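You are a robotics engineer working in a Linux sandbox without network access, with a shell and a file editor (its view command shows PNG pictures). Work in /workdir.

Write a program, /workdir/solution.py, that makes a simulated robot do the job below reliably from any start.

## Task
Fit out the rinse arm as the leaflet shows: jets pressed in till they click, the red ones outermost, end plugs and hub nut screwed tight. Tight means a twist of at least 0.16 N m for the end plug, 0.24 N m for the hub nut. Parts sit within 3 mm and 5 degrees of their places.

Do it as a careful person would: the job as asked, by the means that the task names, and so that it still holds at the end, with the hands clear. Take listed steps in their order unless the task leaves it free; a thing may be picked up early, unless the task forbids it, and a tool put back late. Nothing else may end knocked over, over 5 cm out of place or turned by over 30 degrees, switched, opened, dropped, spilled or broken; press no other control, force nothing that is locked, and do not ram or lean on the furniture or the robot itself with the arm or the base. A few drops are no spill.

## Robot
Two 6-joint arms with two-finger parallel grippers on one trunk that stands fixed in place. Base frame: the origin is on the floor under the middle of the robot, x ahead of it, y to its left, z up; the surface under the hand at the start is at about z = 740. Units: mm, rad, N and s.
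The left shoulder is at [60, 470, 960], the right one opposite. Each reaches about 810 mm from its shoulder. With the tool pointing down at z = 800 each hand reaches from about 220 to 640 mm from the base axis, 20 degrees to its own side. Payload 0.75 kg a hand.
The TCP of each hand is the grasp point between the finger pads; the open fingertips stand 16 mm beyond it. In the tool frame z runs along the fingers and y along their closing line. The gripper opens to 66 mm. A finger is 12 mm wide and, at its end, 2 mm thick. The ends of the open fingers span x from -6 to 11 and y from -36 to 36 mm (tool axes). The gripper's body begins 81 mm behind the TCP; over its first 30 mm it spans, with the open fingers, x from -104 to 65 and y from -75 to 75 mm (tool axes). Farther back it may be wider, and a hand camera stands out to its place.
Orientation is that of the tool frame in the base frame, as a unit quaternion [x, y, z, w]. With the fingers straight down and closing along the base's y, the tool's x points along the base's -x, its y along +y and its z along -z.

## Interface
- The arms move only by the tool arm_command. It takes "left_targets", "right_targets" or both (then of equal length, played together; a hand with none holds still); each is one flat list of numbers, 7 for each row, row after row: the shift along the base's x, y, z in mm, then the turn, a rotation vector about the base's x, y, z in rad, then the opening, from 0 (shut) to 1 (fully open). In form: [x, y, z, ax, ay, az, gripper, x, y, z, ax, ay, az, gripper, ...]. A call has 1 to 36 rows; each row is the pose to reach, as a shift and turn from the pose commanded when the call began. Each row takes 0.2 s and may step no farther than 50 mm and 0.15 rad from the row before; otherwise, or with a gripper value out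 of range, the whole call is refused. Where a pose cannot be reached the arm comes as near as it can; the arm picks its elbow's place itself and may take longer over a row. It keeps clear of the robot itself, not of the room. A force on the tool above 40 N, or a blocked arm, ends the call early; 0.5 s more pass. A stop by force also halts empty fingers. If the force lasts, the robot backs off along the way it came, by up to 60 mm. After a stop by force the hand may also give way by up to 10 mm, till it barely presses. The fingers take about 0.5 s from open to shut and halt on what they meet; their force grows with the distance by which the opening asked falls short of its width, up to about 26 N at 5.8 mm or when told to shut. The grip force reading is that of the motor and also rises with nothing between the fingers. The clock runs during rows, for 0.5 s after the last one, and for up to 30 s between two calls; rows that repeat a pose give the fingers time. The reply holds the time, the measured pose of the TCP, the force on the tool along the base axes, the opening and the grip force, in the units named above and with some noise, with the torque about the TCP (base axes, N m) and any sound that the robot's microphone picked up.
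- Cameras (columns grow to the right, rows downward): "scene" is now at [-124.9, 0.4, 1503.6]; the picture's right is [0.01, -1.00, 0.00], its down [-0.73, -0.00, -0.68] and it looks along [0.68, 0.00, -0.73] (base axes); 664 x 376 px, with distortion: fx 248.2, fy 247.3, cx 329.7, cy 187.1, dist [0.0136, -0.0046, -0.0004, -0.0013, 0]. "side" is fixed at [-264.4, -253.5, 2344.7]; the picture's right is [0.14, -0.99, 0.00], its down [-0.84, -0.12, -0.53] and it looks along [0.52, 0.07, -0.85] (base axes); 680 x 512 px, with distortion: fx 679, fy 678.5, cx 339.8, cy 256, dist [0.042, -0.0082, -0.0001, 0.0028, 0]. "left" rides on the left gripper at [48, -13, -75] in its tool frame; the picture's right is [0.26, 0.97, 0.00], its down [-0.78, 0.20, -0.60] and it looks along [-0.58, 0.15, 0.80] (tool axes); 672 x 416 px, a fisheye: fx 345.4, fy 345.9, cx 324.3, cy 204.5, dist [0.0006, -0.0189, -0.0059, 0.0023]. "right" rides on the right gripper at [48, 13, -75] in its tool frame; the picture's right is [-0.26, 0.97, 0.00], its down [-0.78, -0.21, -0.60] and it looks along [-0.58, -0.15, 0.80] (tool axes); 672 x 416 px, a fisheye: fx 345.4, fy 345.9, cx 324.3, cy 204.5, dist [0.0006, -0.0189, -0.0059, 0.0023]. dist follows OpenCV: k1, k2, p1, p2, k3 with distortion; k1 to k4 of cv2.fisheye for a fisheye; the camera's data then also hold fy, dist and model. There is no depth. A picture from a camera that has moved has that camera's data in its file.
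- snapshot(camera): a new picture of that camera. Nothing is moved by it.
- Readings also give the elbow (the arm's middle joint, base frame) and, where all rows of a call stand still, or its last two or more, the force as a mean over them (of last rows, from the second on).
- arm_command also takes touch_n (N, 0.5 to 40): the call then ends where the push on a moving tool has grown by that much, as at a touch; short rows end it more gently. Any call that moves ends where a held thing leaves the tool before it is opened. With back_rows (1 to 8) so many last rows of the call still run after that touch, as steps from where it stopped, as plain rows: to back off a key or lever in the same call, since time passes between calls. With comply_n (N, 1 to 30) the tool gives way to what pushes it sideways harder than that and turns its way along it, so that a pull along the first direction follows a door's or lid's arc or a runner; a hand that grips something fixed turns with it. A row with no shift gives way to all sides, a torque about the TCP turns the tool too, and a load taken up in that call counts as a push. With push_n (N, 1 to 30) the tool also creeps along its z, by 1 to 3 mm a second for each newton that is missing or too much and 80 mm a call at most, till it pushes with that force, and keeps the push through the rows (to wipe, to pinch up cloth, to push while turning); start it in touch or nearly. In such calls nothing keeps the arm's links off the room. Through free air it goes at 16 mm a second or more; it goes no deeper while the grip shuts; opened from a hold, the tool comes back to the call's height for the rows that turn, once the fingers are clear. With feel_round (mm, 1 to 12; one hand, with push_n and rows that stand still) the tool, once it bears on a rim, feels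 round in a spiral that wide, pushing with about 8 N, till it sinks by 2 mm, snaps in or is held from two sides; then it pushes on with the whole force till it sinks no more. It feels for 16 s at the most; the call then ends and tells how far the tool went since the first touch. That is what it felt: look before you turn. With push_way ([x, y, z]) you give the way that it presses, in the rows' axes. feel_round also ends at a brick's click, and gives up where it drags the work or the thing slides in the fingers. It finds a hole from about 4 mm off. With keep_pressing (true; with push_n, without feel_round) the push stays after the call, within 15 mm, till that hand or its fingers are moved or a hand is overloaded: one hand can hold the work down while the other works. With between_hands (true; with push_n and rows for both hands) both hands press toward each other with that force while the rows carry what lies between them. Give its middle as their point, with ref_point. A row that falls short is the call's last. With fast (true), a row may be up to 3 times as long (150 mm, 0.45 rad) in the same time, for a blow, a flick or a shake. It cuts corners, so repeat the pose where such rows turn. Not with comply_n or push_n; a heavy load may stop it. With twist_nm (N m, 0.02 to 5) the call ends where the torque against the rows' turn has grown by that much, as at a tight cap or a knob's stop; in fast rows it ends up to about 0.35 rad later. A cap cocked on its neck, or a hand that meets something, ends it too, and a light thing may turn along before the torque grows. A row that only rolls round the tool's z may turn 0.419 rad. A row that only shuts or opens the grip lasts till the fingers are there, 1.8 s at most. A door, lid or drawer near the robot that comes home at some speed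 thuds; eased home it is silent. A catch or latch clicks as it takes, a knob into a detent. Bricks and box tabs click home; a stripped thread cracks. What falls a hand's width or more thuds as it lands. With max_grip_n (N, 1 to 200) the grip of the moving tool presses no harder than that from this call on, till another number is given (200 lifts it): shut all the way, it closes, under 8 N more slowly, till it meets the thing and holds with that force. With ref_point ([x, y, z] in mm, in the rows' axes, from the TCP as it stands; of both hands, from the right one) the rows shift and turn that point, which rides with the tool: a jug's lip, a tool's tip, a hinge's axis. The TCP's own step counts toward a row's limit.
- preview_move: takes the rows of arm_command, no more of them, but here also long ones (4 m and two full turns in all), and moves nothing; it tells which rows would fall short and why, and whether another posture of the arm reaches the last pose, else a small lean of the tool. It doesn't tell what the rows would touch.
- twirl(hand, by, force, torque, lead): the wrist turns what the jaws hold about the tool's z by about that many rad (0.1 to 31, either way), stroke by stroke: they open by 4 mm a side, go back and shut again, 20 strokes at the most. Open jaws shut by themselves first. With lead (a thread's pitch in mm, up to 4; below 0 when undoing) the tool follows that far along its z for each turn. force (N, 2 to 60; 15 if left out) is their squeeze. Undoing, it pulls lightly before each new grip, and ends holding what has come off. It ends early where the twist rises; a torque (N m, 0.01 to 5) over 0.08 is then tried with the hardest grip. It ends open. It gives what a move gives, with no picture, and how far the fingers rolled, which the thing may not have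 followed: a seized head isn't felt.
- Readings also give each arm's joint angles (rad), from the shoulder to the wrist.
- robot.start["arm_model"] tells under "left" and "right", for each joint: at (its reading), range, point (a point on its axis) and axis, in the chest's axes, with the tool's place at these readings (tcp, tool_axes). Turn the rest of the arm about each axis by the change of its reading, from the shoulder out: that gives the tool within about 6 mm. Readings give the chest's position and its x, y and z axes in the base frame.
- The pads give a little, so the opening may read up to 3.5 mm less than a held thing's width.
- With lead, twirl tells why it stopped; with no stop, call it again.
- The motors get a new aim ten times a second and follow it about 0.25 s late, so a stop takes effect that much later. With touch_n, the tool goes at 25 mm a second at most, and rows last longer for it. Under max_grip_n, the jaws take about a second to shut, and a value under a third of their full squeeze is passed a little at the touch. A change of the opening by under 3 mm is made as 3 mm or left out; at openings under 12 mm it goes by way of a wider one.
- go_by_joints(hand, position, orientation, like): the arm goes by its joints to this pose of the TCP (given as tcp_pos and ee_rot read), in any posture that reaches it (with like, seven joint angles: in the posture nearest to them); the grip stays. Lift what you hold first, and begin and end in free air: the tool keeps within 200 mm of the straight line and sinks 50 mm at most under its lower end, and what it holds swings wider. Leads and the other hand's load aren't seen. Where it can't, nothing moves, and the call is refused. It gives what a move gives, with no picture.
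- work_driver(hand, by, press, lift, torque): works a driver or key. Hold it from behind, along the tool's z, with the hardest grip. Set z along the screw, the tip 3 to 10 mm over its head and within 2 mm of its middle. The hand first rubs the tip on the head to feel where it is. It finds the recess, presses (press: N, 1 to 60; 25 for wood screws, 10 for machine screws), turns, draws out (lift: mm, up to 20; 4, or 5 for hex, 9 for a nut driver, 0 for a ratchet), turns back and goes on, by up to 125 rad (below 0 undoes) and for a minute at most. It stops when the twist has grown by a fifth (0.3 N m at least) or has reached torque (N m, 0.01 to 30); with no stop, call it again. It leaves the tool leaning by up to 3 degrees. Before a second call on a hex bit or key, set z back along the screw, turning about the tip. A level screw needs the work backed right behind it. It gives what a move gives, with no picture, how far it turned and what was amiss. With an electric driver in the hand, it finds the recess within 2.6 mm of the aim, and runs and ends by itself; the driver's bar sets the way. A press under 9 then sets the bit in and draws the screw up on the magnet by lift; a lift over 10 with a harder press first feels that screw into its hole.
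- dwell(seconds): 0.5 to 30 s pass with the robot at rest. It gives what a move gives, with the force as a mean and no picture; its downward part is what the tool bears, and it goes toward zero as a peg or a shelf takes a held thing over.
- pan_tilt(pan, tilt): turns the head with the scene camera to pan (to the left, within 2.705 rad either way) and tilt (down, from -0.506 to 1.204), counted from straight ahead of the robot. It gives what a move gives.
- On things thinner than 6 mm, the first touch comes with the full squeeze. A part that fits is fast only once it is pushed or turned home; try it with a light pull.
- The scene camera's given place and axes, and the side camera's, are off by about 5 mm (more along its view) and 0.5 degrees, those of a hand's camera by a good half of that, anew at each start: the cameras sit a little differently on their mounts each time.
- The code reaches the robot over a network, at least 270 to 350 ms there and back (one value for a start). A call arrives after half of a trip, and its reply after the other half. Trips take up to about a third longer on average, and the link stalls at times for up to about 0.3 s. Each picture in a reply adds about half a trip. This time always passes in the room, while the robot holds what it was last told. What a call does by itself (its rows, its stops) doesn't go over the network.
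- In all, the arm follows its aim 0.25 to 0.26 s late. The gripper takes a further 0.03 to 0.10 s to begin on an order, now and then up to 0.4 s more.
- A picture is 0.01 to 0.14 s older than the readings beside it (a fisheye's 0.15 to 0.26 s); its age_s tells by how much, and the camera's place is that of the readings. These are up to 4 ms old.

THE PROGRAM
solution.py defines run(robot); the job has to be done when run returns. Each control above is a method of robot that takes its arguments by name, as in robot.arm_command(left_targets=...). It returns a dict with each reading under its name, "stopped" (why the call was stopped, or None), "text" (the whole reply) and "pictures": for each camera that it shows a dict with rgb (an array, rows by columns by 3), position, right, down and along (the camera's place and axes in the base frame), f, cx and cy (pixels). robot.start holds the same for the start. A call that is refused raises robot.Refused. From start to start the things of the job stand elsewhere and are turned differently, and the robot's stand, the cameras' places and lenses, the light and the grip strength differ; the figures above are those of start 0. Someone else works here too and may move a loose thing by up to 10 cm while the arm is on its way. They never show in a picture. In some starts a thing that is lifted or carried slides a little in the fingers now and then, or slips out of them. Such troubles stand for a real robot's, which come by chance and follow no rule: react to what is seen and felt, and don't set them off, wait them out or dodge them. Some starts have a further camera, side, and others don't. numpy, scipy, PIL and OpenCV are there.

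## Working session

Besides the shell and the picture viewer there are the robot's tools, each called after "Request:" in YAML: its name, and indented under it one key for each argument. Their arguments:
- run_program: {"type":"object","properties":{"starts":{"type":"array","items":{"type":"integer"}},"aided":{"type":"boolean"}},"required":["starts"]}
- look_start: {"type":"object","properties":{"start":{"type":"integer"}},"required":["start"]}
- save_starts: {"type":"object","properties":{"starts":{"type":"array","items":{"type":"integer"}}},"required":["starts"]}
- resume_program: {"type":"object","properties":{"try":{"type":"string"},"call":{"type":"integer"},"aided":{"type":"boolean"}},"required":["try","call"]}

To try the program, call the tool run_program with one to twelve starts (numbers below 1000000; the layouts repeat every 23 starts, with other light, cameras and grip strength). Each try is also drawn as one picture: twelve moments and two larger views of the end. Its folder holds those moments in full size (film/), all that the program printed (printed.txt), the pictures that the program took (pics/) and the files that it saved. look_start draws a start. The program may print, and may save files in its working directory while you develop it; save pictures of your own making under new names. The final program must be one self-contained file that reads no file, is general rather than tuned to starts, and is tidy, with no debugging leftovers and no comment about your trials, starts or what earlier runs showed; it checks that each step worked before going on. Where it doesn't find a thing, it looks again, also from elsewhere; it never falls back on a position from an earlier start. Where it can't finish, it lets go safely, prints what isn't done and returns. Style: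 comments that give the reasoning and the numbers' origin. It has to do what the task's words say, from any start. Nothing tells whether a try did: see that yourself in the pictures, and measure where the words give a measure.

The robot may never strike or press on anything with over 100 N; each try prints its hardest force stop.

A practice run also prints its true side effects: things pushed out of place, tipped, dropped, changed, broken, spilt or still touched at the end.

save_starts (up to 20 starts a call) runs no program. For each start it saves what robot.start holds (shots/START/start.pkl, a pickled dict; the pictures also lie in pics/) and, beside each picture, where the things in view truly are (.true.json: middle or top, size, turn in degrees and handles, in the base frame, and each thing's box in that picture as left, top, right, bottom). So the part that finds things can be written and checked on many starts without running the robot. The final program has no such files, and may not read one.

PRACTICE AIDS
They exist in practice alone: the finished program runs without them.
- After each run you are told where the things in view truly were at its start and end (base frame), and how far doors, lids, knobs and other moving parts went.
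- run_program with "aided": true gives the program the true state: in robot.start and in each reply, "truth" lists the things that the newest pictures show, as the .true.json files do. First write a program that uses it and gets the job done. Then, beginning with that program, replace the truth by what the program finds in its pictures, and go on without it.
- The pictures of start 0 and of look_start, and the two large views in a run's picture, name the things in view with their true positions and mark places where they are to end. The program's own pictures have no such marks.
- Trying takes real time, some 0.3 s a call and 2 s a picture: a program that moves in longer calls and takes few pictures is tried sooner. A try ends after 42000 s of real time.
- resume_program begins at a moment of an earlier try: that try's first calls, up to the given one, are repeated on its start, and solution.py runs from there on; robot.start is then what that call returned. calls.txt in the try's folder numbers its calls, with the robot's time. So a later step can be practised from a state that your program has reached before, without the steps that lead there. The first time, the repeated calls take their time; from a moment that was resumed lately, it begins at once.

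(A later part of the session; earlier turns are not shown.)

```bash
cd /workdir; ls; ls dev src runs; wc -l src/*.py dev/*.py; cat src/1_geometry.py
```

```text
__pycache__
dev
pics
runs
shots
solution.py
src
start0
truths.txt
dev:
ba.py
ba_005_start0.pkl
ba_005_start3.pkl
build.sh
cam.py
cols.py
e1.py
e2.py
e3.py
fitdyn.py
fitdyn2.py
fitdyn3.py
fiterr.py
fitfing.py
fitprof.py
grid.py
kin.py
lib0.py
mont.py
rec.py
rp.py
rp2.py
t1.py
t2.py
t3.py
t4.py
t5.py
xlib.py
z.py

runs:
003_start0
004_start0
005_start0
005_start3
006_start0
006_start3
006_start7
007_start0
008_start0
009_start0
010_start0
011_start0
012_start0

src:
1_geometry.py
2_shapes.py
3_vision.py
4_arm.py
  119 src/1_geometry.py
  154 src/2_shapes.py
  371 src/3_vision.py
  170 src/4_arm.py
  115 dev/ba.py
   35 dev/cam.py
   25 dev/cols.py
   14 dev/e1.py
   13 dev/e2.py
   21 dev/e3.py
   31 dev/fitdyn.py
   14 dev/fitdyn2.py
   15 dev/fitdyn3.py
   30 dev/fiterr.py
   49 dev/fitfing.py
   40 dev/fitprof.py
   19 dev/grid.py
   36 dev/kin.py
   50 dev/lib0.py
   18 dev/mont.py
   23 dev/rec.py
   16 dev/rp.py
   16 dev/rp2.py
   10 dev/t1.py
   18 dev/t2.py
    9 dev/t3.py
   20 dev/t4.py
   11 dev/t5.py
   73 dev/xlib.py
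    6 dev/z.py
 1541 total
import cv2
import numpy as np
from scipy import ndimage
from scipy.spatial import ConvexHull
from scipy.spatial.transform import Rotation

# ----------------------------------------------------------------------------
# Poses (4 x 4 matrices, mm) and the arms' kinematics
# ----------------------------------------------------------------------------

UP = np.array([0.0, 0.0, 1.0])


def unit(v):
    return v / np.maximum(np.linalg.norm(v, axis=-1, keepdims=True), 1e-9)


def turn(vector):
    return cv2.Rodrigues(np.array(vector, float))[0]


def turn_between(start, end):
    """Rotation vector that takes one pose's axes to the other's."""
    return Rotation.from_matrix(end[:3, :3] @ start[:3, :3].T).as_rotvec()


def pose(place=(0, 0, 0), axes=None):
    matrix = np.eye(4)
    matrix[:3, 3] = place
    if axes is not None:
        matrix[:3, :3] = axes
    return matrix


def inverse(matrix):
    axes = matrix[:3, :3].T
    return pose(-axes @ matrix[:3, 3], axes)


def carry(matrix, points):
    return np.asarray(points, float) @ matrix[:3, :3].T + matrix[:3, 3]


def nudged(matrix, shift, rotation=(0, 0, 0)):
    """The pose shifted, and turned about its own origin, in its parent's axes."""
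    return pose(matrix[:3, 3] + shift, turn(rotation) @ matrix[:3, :3])


def raised(matrix, height):
    return nudged(matrix, height * UP)


def heading(yaw):
    return np.array([np.cos(yaw), np.sin(yaw), 0.0])


def tool_axes(yaw, pitch):
    """Fingers down and closing level, their tips leaning by pitch toward yaw."""
    return turn([0, 0, yaw]) @ turn([0, np.pi - pitch, 0])


# The link lengths and joint signs are those of robot.start["arm_model"],
# written as a closed form so that the inverse is exact.
SHOULDER = {"left": np.array([60.0, 470, 960]), "right": np.array([60.0, -470, 960])}
JOINT_SIGNS = {"left": np.array([-1.0, 1, 1, -1, 1, -1]), "right": np.ones(6)}
UPPER_ARM = np.array([60.0, 0, 300])
FOREARM = 300.0
WRIST_TO_TCP = 199.7
FLANGE = np.array([[0.0, 0, 1], [0, 1, 0], [-1, 0, 0]])


def chain(side, q):
    """The tool's pose, and the direction of and a point on each joint's axis."""
    base = turn([0, 0, q[0]])
    elbow = SHOULDER[side] + base @ turn([0, q[1], 0]) @ UPPER_ARM
    fore = base @ turn([0, q[1] + q[2] - np.pi / 2, 0])
    wrist = elbow + fore[:, 0] * FOREARM
    rolled = fore @ turn([q[3], 0, 0])
    hand = rolled @ turn([0, q[4], 0]) @ turn([q[5], 0, 0])
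    axes = np.array([UP, base[:, 1], base[:, 1], fore[:, 0], rolled[:, 1], hand[:, 0]])
    points = np.array([SHOULDER[side], SHOULDER[side], elbow, wrist, wrist, wrist])
    return pose(wrist + hand[:, 0] * WRIST_TO_TCP, hand @ FLANGE), axes, points


def jacobian(side, q, point=None):
    """Shift of a point that rides with the tool, and the tool's turn, per joint."""
    tool, axes, points = chain(side, q)
    point = tool[:3, 3] if point is None else point
    return np.vstack([np.cross(axes, point - points).T, axes.T])


def wrist_offset(side, tool):
    return tool[:3, 3] - tool[:3, 2] * WRIST_TO_TCP - SHOULDER[side]


def solve_joints(side, tool):
    """Joint angles with the elbow up; beyond reach, those of the stretched arm."""
    wrist = wrist_offset(side, tool)
    upper = np.linalg.norm(UPPER_ARM)
    cosine = (wrist @ wrist - upper ** 2 - FOREARM ** 2) / (2 * upper * FOREARM)
    bend = np.arccos(np.clip(cosine, -1, 0.99))
    lean = np.arctan2(np.hypot(*wrist[:2]), wrist[2])
    lean -= np.arctan2(FOREARM * np.sin(bend), upper + FOREARM * np.cos(bend))
    crank = np.arctan2(UPPER_ARM[0], UPPER_ARM[2])
    swing = np.arctan2(wrist[1], wrist[0])
    fore = turn([0, 0, swing]) @ turn([0, lean + bend - np.pi / 2, 0])
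    m = fore.T @ tool[:3, :3] @ FLANGE.T
    return np.array([swing, lean - crank, bend + crank, np.arctan2(m[1, 0], -m[2, 0]),
                     np.arccos(np.clip(m[0, 0], -1, 1)), np.arctan2(m[0, 1], m[0, 2])])


def camera_mount(side):
    """The hand camera in the tool's frame (x right, y down, z along), as designed."""
    s = 1 if side == "right" else -1
    along = unit(np.array([-0.5768, -0.1538 * s, 0.8023]))
    down = unit(np.cross(along, [-0.2573 * s, 0.9663, 0]))
    return pose([48.3, 12.8 * s, -75], np.column_stack([np.cross(down, along), down, along]))
```

```bash
cd /workdir; cat src/2_shapes.py
```

```text
# ----------------------------------------------------------------------------
# Shapes: the edges that are matched in pictures and the solids that hide them
# ----------------------------------------------------------------------------

def ring(radius, z, count=24, centre=(0, 0)):
    angle = np.linspace(0, 2 * np.pi, count, endpoint=False)
    return np.column_stack([centre[0] + radius * np.cos(angle),
                            centre[1] + radius * np.sin(angle), np.full(count, z)])


def box(xs, ys, zs):
    return np.array([(x, y, z) for x in xs for y in ys for z in zs], float)


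# An edge is a table with a row for each short piece of it: a point, the step to the
# next point, the direction out of the thing, and what lies on the inner side.
ANYTHING, DARK, OWN_COLOUR = 0, 1, 2


def line_edge(start, end, count, outward=(0, 0, 0), inside=ANYTHING):
    step = np.subtract(end, start) / count
    points = start + (np.arange(count)[:, None] + 0.5) * step
    return np.hstack([points, np.tile([*step, *outward, inside], (count, 1))])


def rim_edge(radius, z, centre=(0, 0), inside=ANYTHING):
    count = int(12 + 2 * radius)
    outward = ring(1, 0, count)
    step = np.cross(UP, outward) * 2 * np.pi * radius / count
    return np.column_stack([ring(radius, z, count, centre), step, outward, np.full(count, inside)])


class Shape:
    """Edges that are always there, a turned profile of (radius, z), and convex solids."""

    def __init__(self, edges=(), profile=(), solids=(), margin=-0.3, kind=None):
        self.fixed_edges, self.kind = np.vstack([np.zeros((0, 10)), *edges]), kind
        self.profile = np.reshape(profile, (-1, 2)).astype(float)
        self.walls = [(*a, *b) for a, b in zip(profile, profile[1:]) if b[1] > a[1]]
        self.corners = [np.vstack([ring(r0, z0), ring(r1, z1)]) for r0, z0, r1, z1 in self.walls]
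        self.corners += list(solids)
        # A margin under zero keeps a solid from hiding the edges on its own surface.
        self.planes = [np.unique(ConvexHull(c).equations.round(6), axis=0) - [0, 0, 0, margin]
                       for c in self.corners]

    def edges(self, eye):
        """The fixed edges, and the profile's outline as it is seen from eye."""
        rows = [np.zeros((0, 10))]
        bearing, distance = np.arctan2(eye[1], eye[0]), np.hypot(eye[0], eye[1])
        for r0, z0, r1, z1 in self.walls:
            radius_at_eye = r0 + (r1 - r0) * (eye[2] - z0) / (z1 - z0)
            if abs(radius_at_eye) < 0.95 * distance:
                for sign in (-1, 1):
                    out = heading(bearing + sign * np.arccos(radius_at_eye / distance))
                    rows.append(line_edge(r0 * out + z0 * UP, r1 * out + z1 * UP,
                                          int(1 + (z1 - z0) / 1.5), out, OWN_COLOUR))
        # A rim is outline where just one of the two faces that meet in it faces the eye.
        runs = np.vstack([(1, 0), np.diff(self.profile, axis=0), (-1, 0)])
        for (radius, z), below, above in zip(self.profile, runs, runs[1:]):
            if below[0] * above[1] > below[1] * above[0]:
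                rim = rim_edge(radius, z, inside=OWN_COLOUR)
                ahead = rim[:, 6:8] @ eye[:2] - radius
                first, second = (dz * ahead - dr * (eye[2] - z) for dr, dz in (below, above))
                run = unit(below) + unit(above)
                rim[:, 6:9] = rim[:, 6:9] * run[1] - UP * run[0]
                rows.append(rim[first * second < 0])
        outline = np.vstack(rows)
        # What stands before the thing's own body shows too faintly to be of use.
        return np.vstack([self.fixed_edges, outline[~self.hides(eye, 2 * outline[:, :3] - eye)]])

    def hides(self, eye, points):
        """Whether the sight line to each point passes through one of the solids."""
        hidden = np.zeros(len(points), bool)
        for planes in self.planes:
            outside = planes[:, :3] @ eye + planes[:, 3]
            rate = (points - eye) @ planes[:, :3].T
            crossing = -outside / np.where(np.abs(rate) < 1e-9, 1e-9, rate)
            enter = np.where(rate < 0, crossing, 0).max(1)
            leave = np.where(rate >= 0, crossing, 1).min(1)
            hidden |= np.maximum(enter, 0) < np.minimum(leave, 1)
        return hidden


def finger_shape(gap):
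    """Both fingers in the tool's frame, measured in the hand cameras' pictures.

    The edges are the three that border the gap: the tip, the far inner edge and the
    near outer edge.  The solids (blade and knuckle) are a little too large.
    """
    outline = [((0.5, -0.04, 15.85), (7, 0.08, 16.1), (0, -1, 1)),
               ((-2.02, 0.25, 13), (-14.58, 3.71, -22), (-1, -1, 0)),
               ((9.35, 3.45, 13), (13.23, 11.42, -6), (1, 1, 0))]
    blade = np.vstack([box((-1, 8.5), (0, 2), [16]), box((-14.6, 16.5), (3.7, 18), [-22]),
                       box((-30, 23), (7, 25), [-60]), box((-22, 22), (7, 25), [-85])])
    knuckle = np.vstack([box((10, 19), (6, 23), [-34]), box((10, 30), (7, 25), (-45, -58))])
    edges, solids = [], []
    for mirror in np.array([(1, 1, 1), (1, -1, 1)]):
        shift = mirror * (0, gap / 2, 0)
        edges += [line_edge(mirror * a + shift, mirror * b + shift, 10, mirror * outward, DARK)
                  for a, b, outward in outline]
        solids += [mirror * blade + shift, mirror * knuckle + shift]
    return Shape(edges, solids=solids, margin=0.4)


# The rinse arm's own frame has its origin on the bar's top under the spindle and
# its y along the bar.  All sizes were measured in the hand cameras' pictures.
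BAR_ABOVE_TABLE = 34.0
HUB_TOP = 10.0
SPINDLE_TOP = 42.0
BLUE_HOLES, RED_HOLES, PLUG_HOLES = (-55, -95, 55, 95), (-135, 135), (-187, 187)
HOLES = sorted(BLUE_HOLES + RED_HOLES + PLUG_HOLES)


def bar_shape(filled):
    """The rinse arm without those holes' rims that have been filled."""
    edges = [rim_edge(6.75 if y in PLUG_HOLES else 4.75, 0, (0, y), DARK)
             for y in HOLES if y not in filled]
    edges += [line_edge((18 * x, 32 * y, 0), (18 * x, 160 * y, 0), 40)
              for x in (-1, 1) for y in (-1, 1)]
    edges.append(rim_edge(12.8, HUB_TOP))
    return Shape(edges, [(27, 0), (27, HUB_TOP), (4.8, HUB_TOP), (4.8, SPINDLE_TOP - 3)])


class Kind:
    """A kind of part.  Its origin is the middle of the face that it rests on.

    colour and spread are the middle and the half axes of its range in colours().
    """

    def __init__(self, name, profile, bore, colour, spread, stem=()):
        self.name, self.colour, self.spread, self.stem = name, colour, spread, bool(stem)
        self.radius, self.height = np.max(profile, axis=0)
        top = [rim_edge(bore, self.height, inside=DARK)] if bore else []
        if not stem:
            top.append(rim_edge(self.radius, self.height))
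        self.seated = Shape(top, profile, kind=self)
        self.whole = Shape(top, [*stem, *profile], kind=self)


RACK_TOP = 16.0
JET = [(8.85, 0), (8.85, 11.2), (8.25, 11.8), (6, 11.8), (6, 14.95), (3.85, 17.2)]
JET_STEM = [(3.6, -7.8), (4.4, -6.6), (4.4, 0)]
BUSH = Kind("bearing bush", [(12.4, 0), (12.4, 20)], 5.45, (0.27, 0.03, 0.1), (0.16, 0.3, 0.9))
SEAL = Kind("hub seal", [(22, 0), (22, 9)], 12.9, (0.85, -0.6, -0.4), (0.4, 0.7, 1.2))
COVER = Kind("hub cover", [(25, 0), (25, 8)], 5.45, (0.26, 0.1, 0), (0.15, 0.2, 0.9))
NUT = Kind("hub nut", [(11, 0), (11, 3.9), (16.1, 3.9), (16.1, 15)], 5.2,
           (0.42, -0.8, -0.3), (0.24, 0.65, 1.2))
BLUE = Kind("blue jet", JET, 1.5, (-0.2, 0.85, -0.4), (0.6, 0.45, 1.2), JET_STEM)
RED = Kind("red jet", JET, 1.5, (1.3, 0.05, -0.8), (0.7, 0.4, 1.4), JET_STEM)
PLUG = Kind("end plug", [(14.2, 0), (14.2, 11.8), (13, 13.4)], 0,
            (0.25, 0.17, -1.1), (0.22, 0.25, 0.85), [(5, -8), (6, -7), (6, 0)])
KINDS = (BUSH, SEAL, COVER, NUT, BLUE, RED, PLUG)
```

```bash
cd /workdir; cat src/3_vision.py
```

```text
# ----------------------------------------------------------------------------
# Pictures
# ----------------------------------------------------------------------------

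class Picture:
    """A hand camera's picture, with the arm's readings that go with it."""

    def __init__(self, data, side, joints, gap):
        self.side, self.joints, self.fingers = side, joints, finger_shape(gap)
        self.rgb = np.asarray(data["rgb"], np.float32)
        self.size = np.array(self.rgb.shape[1::-1])
        self.focal = np.array([data["f"], data["fy"]])
        self.centre = np.array([data["cx"], data["cy"]])
        self.dist = data["dist"]
        # Colours are logs of red over green, blue over green and green.  Taking the
        # green table top as their zero removes the light's tint and level.
        red, green, blue = np.log(cv2.GaussianBlur(self.rgb, (0, 0), 0.8) + 4).transpose(2, 0, 1)
        self.colours = np.dstack([red - green, blue - green, green])
        greenish = (self.colours[..., :2].max(2) < -0.1) & (self.rgb[..., 1] > 60)
        if greenish.any():
            self.colours -= np.median(self.colours[greenish], axis=0)
        self.table = (np.abs(self.colours[..., :2]).max(2) < 0.11) & (self.colours[..., 2] > -0.75)
        self.likenesses = {None: np.zeros_like(green)}

    def likeness(self, kind):
        """For each pixel, near 1 if it has the kind's colour and near 0 if not."""
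        if kind not in self.likenesses:
            distance = (((self.colours - kind.colour) / kind.spread) ** 2).sum(2)
            self.likenesses[kind] = np.float32(1 / (1 + distance ** 3))
        return self.likenesses[kind]

    def stretch(self, angle):
        k, square = self.dist, angle * angle
        return 1 + square * (k[0] + square * (k[1] + square * (k[2] + square * k[3])))

    def project(self, points):
        """Pixels of points in the camera's frame (the fisheye model of OpenCV)."""
        off_axis = np.maximum(np.hypot(points[..., 0], points[..., 1]), 1e-9)
        angle = np.arctan2(off_axis, points[..., 2])
        scale = angle * self.stretch(np.minimum(angle, 1.2)) / off_axis
        return points[..., :2] * scale[..., None] * self.focal + self.centre

    def rays(self, pixels):
        flat = (np.asarray(pixels, float) - self.centre) / self.focal
        angle = bent = np.linalg.norm(flat, axis=-1, keepdims=True)
        for _ in range(6):
            angle = bent / self.stretch(np.minimum(angle, 1.2))
        return np.concatenate([unit(flat) * np.sin(angle), np.cos(angle)], -1)

    def shows(self, pixels, border=6):
        # Beyond 1.02 focal lengths from the middle lie the lens's black corners.
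        inside = ((pixels > border) & (pixels < self.size - 1 - border)).all(-1)
        return inside & (np.linalg.norm((pixels - self.centre) / self.focal, axis=-1) < 1.02)

    def across(self, image, pixels, normals, steps):
        """The image's values at these distances along the normals."""
        places = np.float32(pixels[:, None] + steps[:, None] * normals[:, None])
        return cv2.remap(image, places, None, cv2.INTER_CUBIC, borderMode=cv2.BORDER_REPLICATE)

    def outline(self, edges, view):
        """Pixels, outward normals and lengths in pixels of edge pieces."""
        pixels = self.project(carry(view, edges[:, :3]))
        along = 10 * (self.project(carry(view, edges[:, :3] + 0.1 * edges[:, 3:6])) - pixels)
        normals = unit(along[:, ::-1] * (-1, 1))
        outward = self.project(carry(view, edges[:, :3] + 0.1 * edges[:, 6:9])) - pixels
        normals[(normals * outward).sum(1) < 0] *= -1
        return pixels, normals, np.linalg.norm(along, axis=1)

    def find_edges(self, pixels, normals, inside, kind, reach):
        """Offset along each normal to the likeliest edge nearby, and whether there is one."""
        steps = np.arange(-reach - 1, reach + 1.01, 0.25)
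        slope = 4 * ndimage.gaussian_filter1d(self.across(self.rgb, pixels, normals, steps),
                                              2.5, axis=1, order=1, mode="nearest")
        strength = np.where(inside[:, None] == DARK, np.maximum(slope.sum(2), 0) / np.sqrt(3),
                            np.linalg.norm(slope, axis=2))
        peaks = np.zeros_like(strength)
        middle = strength[:, 3:-3]
        peaks[:, 3:-3] = middle * (middle >= strength[:, 2:-4]) * (middle >= strength[:, 4:-2])
        inner, outer = (self.across(self.likeness(kind), pixels, normals, steps + away)
                        for away in (-2.5, 2.5))
        fitting = np.where(inside[:, None] == OWN_COLOUR, 0.2 + np.maximum(inner - outer, 0), 1)
        merit = np.sqrt(peaks) * fitting * np.exp(-(steps / reach) ** 2)
        rows, best = np.arange(len(pixels)), merit.argmax(1).clip(1, len(steps) - 2)
        before, at, after = (strength[rows, best + k] for k in (-1, 0, 1))
        vertex = 0.5 * (before - after) / np.minimum(before - 2 * at + after, -1e-6)
        # Grain alone gives slopes of up to about 6 grey levels a pixel.
        return steps[best] + 0.25 * vertex.clip(-1, 1), peaks[rows, best] > 8


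class Body:
    """A shape at a pose in the frame "table", "bar" or "tool".

    slack holds how far its pose may be off: three shifts and three turns.  After a
    fit, support is the share of its visible edges that the picture bears out, and
    seen is their length in pixels.
    """

    def __init__(self, shape, frame, at=None, slack=(0,) * 6):
        self.shape, self.frame = shape, frame
        self.at = np.eye(4) if at is None else at
        self.slack = np.array(slack, float)
        self.support = self.seen = 0.0
        self.doubt = self.slack


# ----------------------------------------------------------------------------
# What is known of the robot's errors and of the rinse arm's place
# ----------------------------------------------------------------------------

class Estimate:
    """A Kalman filter fed with the edges in the hand cameras' pictures.

    For each arm it holds the joints' offsets (6), the camera's offset on its mount
    (6) and a rest that is valid only near the pose of the last picture (6); then
    the rinse arm's x, y, z and yaw.  The spreads are those that the task gives.
    """

    FIRST = {"left": 0, "right": 18}
    REST = np.array([1.0] * 3 + [0.004] * 3)

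    def __init__(self):
        arm = np.r_[0.02, 0.02, 0.02, 0.05, 0.04, 0.04, [3.0] * 3, [0.004] * 3, self.REST]
        self.state = np.zeros(40)
        self.state[38] = 740 + BAR_ABOVE_TABLE
        self.covariance = np.diag(np.r_[arm, arm, 50, 50, 4, 0.3] ** 2)
        self.anchor = {side: np.eye(4) for side in SHOULDER}
        self.bar_known = False

    def save(self):
        return self.state.copy(), self.covariance.copy()

    def restore(self, saved):
        self.state, self.covariance = (array.copy() for array in saved)

    def part(self, side, state=None):
        state = self.state if state is None else state
        return state[self.FIRST[side]:self.FIRST[side] + 18].reshape(3, 6)

    def nearness(self, side, tool):
        """How much of the rest still holds at a pose: it fades over about 150 mm."""
        anchor = self.anchor[side]
        moved = np.r_[tool[:3, 3] - anchor[:3, 3], 140 * (tool - anchor)[:3, :3].ravel()]
        return np.exp(-0.5 * (moved @ moved) / 150 ** 2)

    def tool(self, side, joints, state=None):
        """Where the tool truly is at these joint readings."""
        offsets, _, rest = self.part(side, state)
        tool = chain(side, joints + offsets)[0]
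        rest = rest * self.nearness(side, tool)
        return nudged(tool, rest[:3], rest[3:])

    def joints(self, side, tool):
        """The joint readings at which the tool truly has this pose."""
        offsets, _, rest = self.part(side)
        rest = rest * self.nearness(side, tool)
        return solve_joints(side, nudged(tool, -rest[:3], -rest[3:])) - offsets

    def frame(self, name, state=None):
        """The frame "bar", or "table": the base frame lifted to the table's top."""
        x, y, z, yaw = (self.state if state is None else state)[36:]
        if name == "bar":
            return pose([x, y, z], turn([0, 0, yaw]))
        return pose([0, 0, z - BAR_ABOVE_TABLE])

    def views(self, picture, state=None):
        """Each frame's pose in the camera's frame."""
        error = self.part(picture.side, state)[1]
        tool = inverse(nudged(camera_mount(picture.side), error[:3], error[3:]))
        base = tool @ inverse(self.tool(picture.side, picture.joints, state))
        return {"tool": tool, "base": base, "bar": base @ self.frame("bar", state),
                "table": base @ self.frame("table", state)}

    def arrive(self, picture):
        """Carry the rest over to the pose of a new picture."""
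        side = picture.side
        tool = self.tool(side, picture.joints)
        keep = self.nearness(side, tool)
        rest = self.FIRST[side] + np.arange(12, 18)
        self.state[rest] *= keep
        self.covariance[rest] *= keep
        self.covariance[:, rest] *= keep
        self.covariance[rest, rest] += (1.03 - keep ** 2) * self.REST ** 2
        # The rinse arm lies loose in its cradle, with about a millimetre of play.
        self.covariance[[36, 37, 39], [36, 37, 39]] += np.array([0.2, 0.2, 0.001]) ** 2
        self.anchor[side] = tool

    def visible_edges(self, picture, bodies):
        """For each body, the edge pieces that are in the picture and not hidden."""
        frames = self.views(picture)
        views = [frames[body.frame] @ body.at for body in bodies]
        blinds = [(body.shape, inverse(view)) for body, view in zip(bodies, views)]
        blinds.append((picture.fingers, inverse(frames["tool"])))
        result = []
        for body, view in zip(bodies, views):
            edges = body.shape.edges(inverse(view)[:3, 3])
            edges = edges[picture.shows(picture.project(carry(view, edges[:, :3])))]
            for shape, back in blinds:
                if body.shape is not picture.fingers or shape is not picture.fingers:
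                    edges = edges[~shape.hides(back[:3, 3], carry(back @ view, edges[:, :3]))]
            result.append(edges)
        return result

    def adjust(self, picture, bodies, match, reaches, learn=True):
        """Gauss-Newton fit of the state and the bodies' free poses to a picture.

        match(reach) gives, for each body, points on it, the pixels where they are
        seen, the normals along which that is known, and weights.  Without learn,
        only the bodies are moved.
        """
        first = self.FIRST[picture.side]
        free = np.r_[first:first + 18, 36:40] if learn else np.zeros(0, int)
        slack = np.concatenate([body.slack for body in bodies])
        loose = np.flatnonzero(slack)
        start, placed = self.state.copy(), [body.at for body in bodies]
        prior = np.diag(np.r_[np.zeros(len(free)), slack[loose] ** 2])
        prior[:len(free), :len(free)] = self.covariance[np.ix_(free, free)]
        information, scale = np.linalg.inv(prior), np.sqrt(np.diag(prior))

        def unpack(change):
            state, moves = start.copy(), np.zeros(len(slack))
            state[free] += change[:len(free)]
            moves[loose] = change[len(free):]
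            return state, [nudged(at, m[:3], m[3:]) for at, m in zip(placed, moves.reshape(-1, 6))]

        def residuals(change, matches):
            state, poses = unpack(change)
            frames = self.views(picture, state)
            return np.concatenate([
                ((picture.project(carry(frames[body.frame] @ at, points)) - pixels) * normals).sum(1)
                for body, at, (points, pixels, normals, _) in zip(bodies, poses, matches)])

        change, hessian = np.zeros(len(scale)), information
        for reach in reaches:
            matches = match(reach)
            miss = residuals(change, matches)
            slopes = np.column_stack([(residuals(change + step, matches) - miss) / step.sum()
                                      for step in np.diag(1e-3 * scale)])
            # Cauchy weights, so that edges of other things pull only a little.
            for _ in range(3):
                step = 0 * change if _ == 0 else step
                weights = np.concatenate([m[3] for m in matches])
                weights = weights / (1 + ((miss + slopes @ step) / (0.3 * reach)) ** 2)
                hessian = information + slopes.T @ (slopes * weights[:, None])
                step = -np.linalg.solve(hessian, information @ change + slopes.T @ (weights * miss))
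            change = change + step
            self.state, poses = unpack(change)
            for body, at in zip(bodies, poses):
                body.at = at
        posterior = np.linalg.inv(hessian)
        slack[loose] = np.sqrt(np.diag(posterior))[len(free):]
        for body, doubt in zip(bodies, slack.reshape(-1, 6)):
            body.doubt = doubt
        if learn:
            # The other arm's errors follow through their correlation with these.
            count = len(free)
            gain = self.covariance[:, free] @ information[:count, :count]
            self.state = start + gain @ change[:count]
            self.covariance += gain @ (posterior - prior)[:count, :count] @ gain.T
            self.covariance = (self.covariance + self.covariance.T) / 2

    def fit(self, picture, bodies, reaches=(6, 4, 3, 2, 1.5), learn=True):
        """Fit the bodies' edges to the picture, looking ever less far for them."""
        def match(reach):
            frames, matches = self.views(picture), []
            for body, edges in zip(bodies, self.visible_edges(picture, bodies)):
                pixels, normals, lengths = picture.outline(edges, frames[body.frame] @ body.at)
                offsets, found = np.zeros(0), np.zeros(0, bool)
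                if len(edges):
                    offsets, found = picture.find_edges(
                        pixels, normals, edges[:, 9], body.shape.kind, reach)
                body.seen = lengths.sum()
                body.support = lengths[found & (np.abs(offsets) < 1)].sum() / max(body.seen, 1)
                # An edge is good to about 0.5 px, with errors alike over some 12 px.
                matches.append((edges[:, :3], pixels + offsets[:, None] * normals, normals,
                                found * np.minimum(lengths, 12) / 12 / 0.5 ** 2))
            return matches

        self.adjust(picture, bodies, match, reaches, learn)
        match(2)


def on_plane(picture, view, pixels, height):
    """Where the sight lines of pixels meet a level plane of the viewed frame."""
    back = inverse(view)
    rays = picture.rays(pixels) @ back[:3, :3].T
    return back[:3, 3] + rays * (back[2, 3] - height) / np.maximum(-rays[..., 2:], 1e-3)


def blobs(mask):
    """Centre, area and the pixels of a band around it, for each patch of a mask."""
    _, labels, stats, centres = cv2.connectedComponentsWithStats(mask.astype(np.uint8))
    for label in 1 + np.flatnonzero(stats[1:, 4] >= 8):
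        x, y, width, height, area = stats[label]
        x0, y0 = max(x - 8, 0), max(y - 8, 0)
        away = ndimage.distance_transform_edt(labels[y0:y + height + 8, x0:x + width + 8] != label)
        rows, columns = np.nonzero((away > 3) & (away <= 6))
        yield centres[label], area, (rows + y0, columns + x0)


def hole_pairings(estimate, picture):
    """Ways to pair dark spots with the bar's holes, best first; no calibration is needed.

    Any two spots may be any two holes.  That fixes a line and a scale on the table,
    and a pairing is the better the more spots it puts on holes.
    """
    level = picture.rgb.max(2)
    around = cv2.morphologyEx(level, cv2.MORPH_CLOSE, np.ones((45, 45), np.uint8))
    view, pixels, spots = estimate.views(picture)["base"], [], []
    for centre, area, band in blobs(level < 0.55 * around):
        spot = on_plane(picture, view, centre, estimate.state[38])
        rim = picture.project(carry(view, spot + ring(5, 0))).astype(np.float32)
        on_grey = np.ptp(np.log(picture.rgb[band].mean(0) + 1)) < 0.3
        if on_grey and 0.25 < area / max(cv2.contourArea(rim), 1) < 2.6:
            pixels.append(centre)
            spots.append(spot)
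    pixels, spots = np.reshape(pixels, (-1, 2)), np.reshape(spots, (-1, 3))
    holes, pairings = np.array(HOLES, float), {}
    for a, b in zip(*np.nonzero(spots[:, None, 1] < spots[None, :, 1] - 25)):
        for i, j in zip(*np.triu_indices(len(holes), 1)):
            along = (spots[b] - spots[a]) / (holes[j] - holes[i])
            if abs(np.linalg.norm(along) - 1) < 0.2:
                centre = spots[a] - holes[i] * along
                apart = np.linalg.norm(centre + holes[:, None, None] * along - spots, axis=2)
                hits = np.flatnonzero(apart.min(1) < 6)
                if len(hits) >= 3:
                    pairings[(*hits, *apart.argmin(1)[hits])] = (
                        (1 - (apart.min(1)[hits] / 9) ** 2).sum(), holes[hits],
                        pixels[apart.argmin(1)[hits]], centre, np.arctan2(-along[0], along[1]))
    return [pairing[1:] for pairing in sorted(pairings.values(), key=lambda p: -p[0])]


def lock_on_bar(estimate, picture, bodies):
    """Fit the rinse arm (bodies[0]) from its holes on.  The edges tell if that was it."""
    before = estimate.save()
    for holes, pixels, centre, yaw in hole_pairings(estimate, picture)[:8]:
        if not estimate.bar_known:
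            estimate.state[[36, 37, 39]] = centre[0], centre[1], yaw
        elif np.linalg.norm(centre[:2] - estimate.state[36:38]) > 70:
            continue
        points = np.repeat(holes[:, None] * (0, 1, 0), 2, axis=0)
        matches = [(points, np.repeat(pixels, 2, axis=0), np.tile(np.eye(2), (len(holes), 1)),
                    np.full(len(points), 1 / 2.0 ** 2))]
        estimate.adjust(picture, [Body(Shape(), "bar")], lambda _: matches, (200, 60, 15))
        estimate.fit(picture, bodies, (4, 3, 2, 1.5))
        if bodies[0].support > 0.7 and bodies[0].seen > 200:
            estimate.bar_known = True
            return True
        estimate.restore(before)
    return False


def spot_parts(estimate, picture, kinds):
    """Kinds and rough places (table frame) of the patches that look like whole parts."""
    frames = estimate.views(picture)
    hand = inverse(frames["tool"])
    for kind in kinds:
        mask = ndimage.binary_fill_holes(ndimage.binary_opening(picture.likeness(kind) > 0.5))
        rest = RACK_TOP if kind.stem else 0
        for centre, area, band in blobs(mask):
            place = on_plane(picture, frames["table"], centre, rest + kind.height / 2)
            place[2] = rest
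            corners = np.vstack(kind.seated.corners) + place
            outline = picture.project(carry(frames["table"], corners)).astype(np.float32)
            expected = cv2.contourArea(cv2.convexHull(outline))
            behind_finger = picture.fingers.hides(hand[:3, 3], carry(hand @ frames["table"], [place]))
            ground = picture.table[band] | kind.stem & (picture.colours[band][:, 2] > 0)
            if (0.55 < area / max(expected, 1) < 1.5 and expected > 40 and ground.mean() > 0.6
                    and picture.shows(outline, 0).all() and not behind_finger[0]):
                yield kind, place
```

```bash
cd /workdir; cat src/4_arm.py; cat dev/rec.py; cat dev/build.sh
```

```text
# ----------------------------------------------------------------------------
# Moving a soft arm
# ----------------------------------------------------------------------------

FULL_OPENING = 66.0
# Torque for each radian that a joint's command lies beyond the joint, in N m.
STIFFNESS = np.array([260.0, 260, 320, 16, 70, 8])


def sag_and_friction(side, q):
    """Where a joint rests, relative to its command, and the half width of its dead band.

    Both grow with the weight on the joint; the factors were fitted to joint readings.
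    """
    tool, axes, points = chain(side, q)
    masses = [((points[1] + points[2]) / 2, 0.8, 1), ((points[2] + points[3]) / 2, 0.9, 2),
              (points[3] + 80 * tool[:3, 2], 0.9, 5)]
    load = sum(9.81e-3 * mass * (np.arange(6) <= last) * (axes * np.cross(UP, at - points)).sum(1)
               for at, mass, last in masses)
    sag = np.array([0, 2.55 * load[1], 1.55 * load[2], 0, 2 + 6 * load[4], 0])
    return sag / 1000, np.array([2.2, 3 + 1.42 * abs(load[1]), 6, 3, 4, 2]) / 1000


def span(start, end):
    """Length of a move in mm; turns count as in a row's limits (50 mm or 0.15 rad)."""
    return max(np.linalg.norm(end[:3, 3] - start[:3, 3]),
               333 * np.linalg.norm(turn_between(start, end)))


def blend(start, end, share):
    return nudged(start, share * (end[:3, 3] - start[:3, 3]), share * turn_between(start, end))


def eased(length, pace):
    """Shares of a move that starts and ends gently, with at most pace mm to a row."""
    count = 1 + int(1.5 * length / pace + 0.9)
    shares = np.arange(1, count + 1) / count
    return shares ** 2 * (3 - 2 * shares)


def straight(start, end, pace):
    return [blend(start, end, share) for share in eased(span(start, end), pace)]


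def swung(side, start, end, pace):
    """A move that is straight in the joints, so the wrist never passes its singularity.

    It is lifted where it would sink under the straight line.
    """
    first, last = solve_joints(side, start), solve_joints(side, end)
    tools = []
    for share in eased(max(span(start, end), 200 * np.abs(last - first).max()), pace):
        tool = chain(side, first + share * (last - first))[0]
        height = start[2, 3] + share * (end[2, 3] - start[2, 3])
        tools.append(raised(tool, max(height - tool[2, 3], 0)))
    return tools


class Arm:
    """One arm, moved to true poses: its errors, sag and friction are allowed for."""

    def __init__(self, robot, estimate, side):
        self.robot, self.estimate, self.side = robot, estimate, side
        self.read(robot.start)
        self.command = self.reported
        self.opening = self.gap
        self.drag = np.zeros(6)
        self.trim = np.zeros(6)
        self.command_known = False

    def read(self, reply):
        def reading(name):
            return np.array(reply[f"{self.side}_{name}"], float)

        self.reply = reply
        self.reported = pose(reading("tcp_pos"), Rotation.from_quat(reading("ee_rot")).as_matrix())
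        self.gap, self.force = float(reading("finger_gap")), reading("force")
        self.torque = reading("ft_torque")
        # The joint readings come in steps of 0.1 degrees; the TCP's are finer.
        q = np.delete(reading("joint angles"), 2) * JOINT_SIGNS[self.side]
        rough = chain(self.side, q)[0]
        miss = np.r_[self.reported[:3, 3] - rough[:3, 3], turn_between(rough, self.reported)]
        noise = np.array([0.1] * 3 + [0.001] * 3)
        system = np.vstack([jacobian(self.side, q) / noise[:, None], np.eye(6) / 0.0006])
        self.joints = q + np.linalg.lstsq(system, np.r_[miss / noise, np.zeros(6)], rcond=None)[0]

    @property
    def tool(self):
        return self.estimate.tool(self.side, self.joints)

    def picture(self):
        data = self.robot.snapshot(camera=self.side)["pictures"][self.side]
        picture = Picture(data, self.side, self.joints, self.gap)
        self.estimate.arrive(picture)
        return picture

    def jump(self, tool):
        """Go through free air by the joints, which also makes the commanded pose known."""
        q = self.estimate.joints(self.side, tool)
        self.command = chain(self.side, q - sag_and_friction(self.side, q)[0])[0]
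        self.read(self.robot.go_by_joints(
            hand=self.side, position=self.command[:3, 3].tolist(),
            orientation=Rotation.from_matrix(self.command[:3, :3]).as_quat().tolist(),
            like=np.insert(q * JOINT_SIGNS[self.side], 2, 0).tolist()))
        self.command_known, self.drag, self.trim = True, np.zeros(6), np.zeros(6)

    def play(self, commands, **options):
        """Send commanded poses as rows.  Gives the reason if the robot stopped early."""
        commands = [blend(a, b, share) for a, b in zip([self.command, *commands], commands)
                    for share in np.linspace(0, 1, 2 + int(span(a, b) / 48))[1:]]
        for first in range(0, len(commands), 36):
            rows = [np.r_[command[:3, 3] - self.command[:3, 3], turn_between(self.command, command),
                          np.clip(self.opening / FULL_OPENING, 0, 1)]
                    for command in commands[first:first + 36]]
            self.read(self.robot.arm_command(
                **{f"{self.side}_targets": np.concatenate(rows).tolist()}, **options))
            self.command = commands[first + len(rows) - 1]
            if "commanded pose is now the measured" in self.reply["text"]:
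                sag = sag_and_friction(self.side, self.joints)[0]
                self.command = chain(self.side, self.joints - sag)[0]
                self.command_known, self.drag = False, np.zeros(6)
            if self.reply["stopped"]:
                return self.reply["stopped"]
        return None

    def joint_command(self, q, before):
        """The command that brings the joints from before to q."""
        self.drag = np.clip(self.drag + (q - before) / 0.0003, -1, 1)
        self.trim *= np.exp(-np.abs(q - before).max() / 0.3)
        sag, friction = sag_and_friction(self.side, q)
        return q - sag + friction * self.drag + self.trim

    def follow(self, tools, hold=2, **options):
        commands, before, travel = [], self.joints, np.zeros(6)
        for tool in tools:
            q = self.estimate.joints(self.side, tool)
            commands.append(chain(self.side, self.joint_command(q, before))[0])
            before, travel = q, travel + np.abs(q - before)
        stopped = self.play(commands + commands[-1:] * hold, **options)
        self.short = before - self.joints
        return stopped

    def move(self, *goals, pace=32, **options):
        starts = [self.tool, *goals]
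        return self.follow([t for a, b in zip(starts, goals) for t in straight(a, b, pace)], **options)

    def travel(self, goal, level):
        """Up to a level that clears everything on the table, across, and down to goal."""
        up, over = (raised(tool, max(level - tool[2, 3], 0)) for tool in (self.tool, goal))
        if not self.command_known:
            self.move(up)
            self.jump(up)
        return self.follow(straight(self.tool, up, 40) + swung(self.side, up, over, 40)
                           + straight(over, goal, 30))

    def settle(self, goal, tolerance=0.35, tries=4, pace=10):
        """Move to a pose in free air, then correct what the joints fell short by."""
        for _ in range(tries):
            self.move(goal, pace=pace)
            self.trim += 0.7 * np.clip(self.short, -0.004, 0.004)
            miss = self.tool[:3, 3] - goal[:3, 3]
            if np.linalg.norm(miss * (1, 1, 0.5)) < tolerance:
                break
        return miss

    def grip(self, opening, force=200, rows=3):
        self.opening = opening
        self.play([self.command] * rows, max_grip_n=force)


import pickle as _pk, builtins as _b, time as _time
_LOG=[];_F=open('log.txt','w')
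def dbg(*a):
    _b.print(*[np.round(x,2) if isinstance(x,(np.ndarray,float)) else x for x in a],file=_F,flush=True)
np.set_printoptions(suppress=True,linewidth=220,precision=2)
def _strip(o):
    o=dict(o)
    if o.get('pictures'): o['pictures']={k:{**v,'rgb':None} for k,v in o['pictures'].items()}
    return o
class Recorder:
    def __init__(s,robot):
        s._r=robot;s.start=robot.start;s.Refused=robot.Refused;_LOG.append(('start',{},_strip(robot.start)));s._f=open('log.pkl','wb');_pk.dump(_LOG[-1],s._f);s.truth={}
        s._note(robot.start)
    def _note(s,o):
        if o.get('truth'): s.truth=o['truth']
    def __getattr__(s,name):
        def f(**k):
            o=getattr(s._r,name)(**k);_LOG.append((name,k,_strip(o)));_pk.dump(_LOG[-1],s._f);s._f.flush();s._note(o)
            for l in o['text'].split('\n'):
                if l and name!='snapshot' and not l.startswith(('t:','left_','right_','chest','head','left joints','right joints','stops so')): dbg('   >>',len(_LOG)-1,l[:200])
            return o
        return f
def ncall(): return len(_LOG)-1
#!/bin/bash
# usage: build.sh exp.py   (dev build with recorder)
cd /workdir; cat src/[1-4]_*.py dev/rec.py "$@" > solution.py; python -m py_compile solution.py
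```

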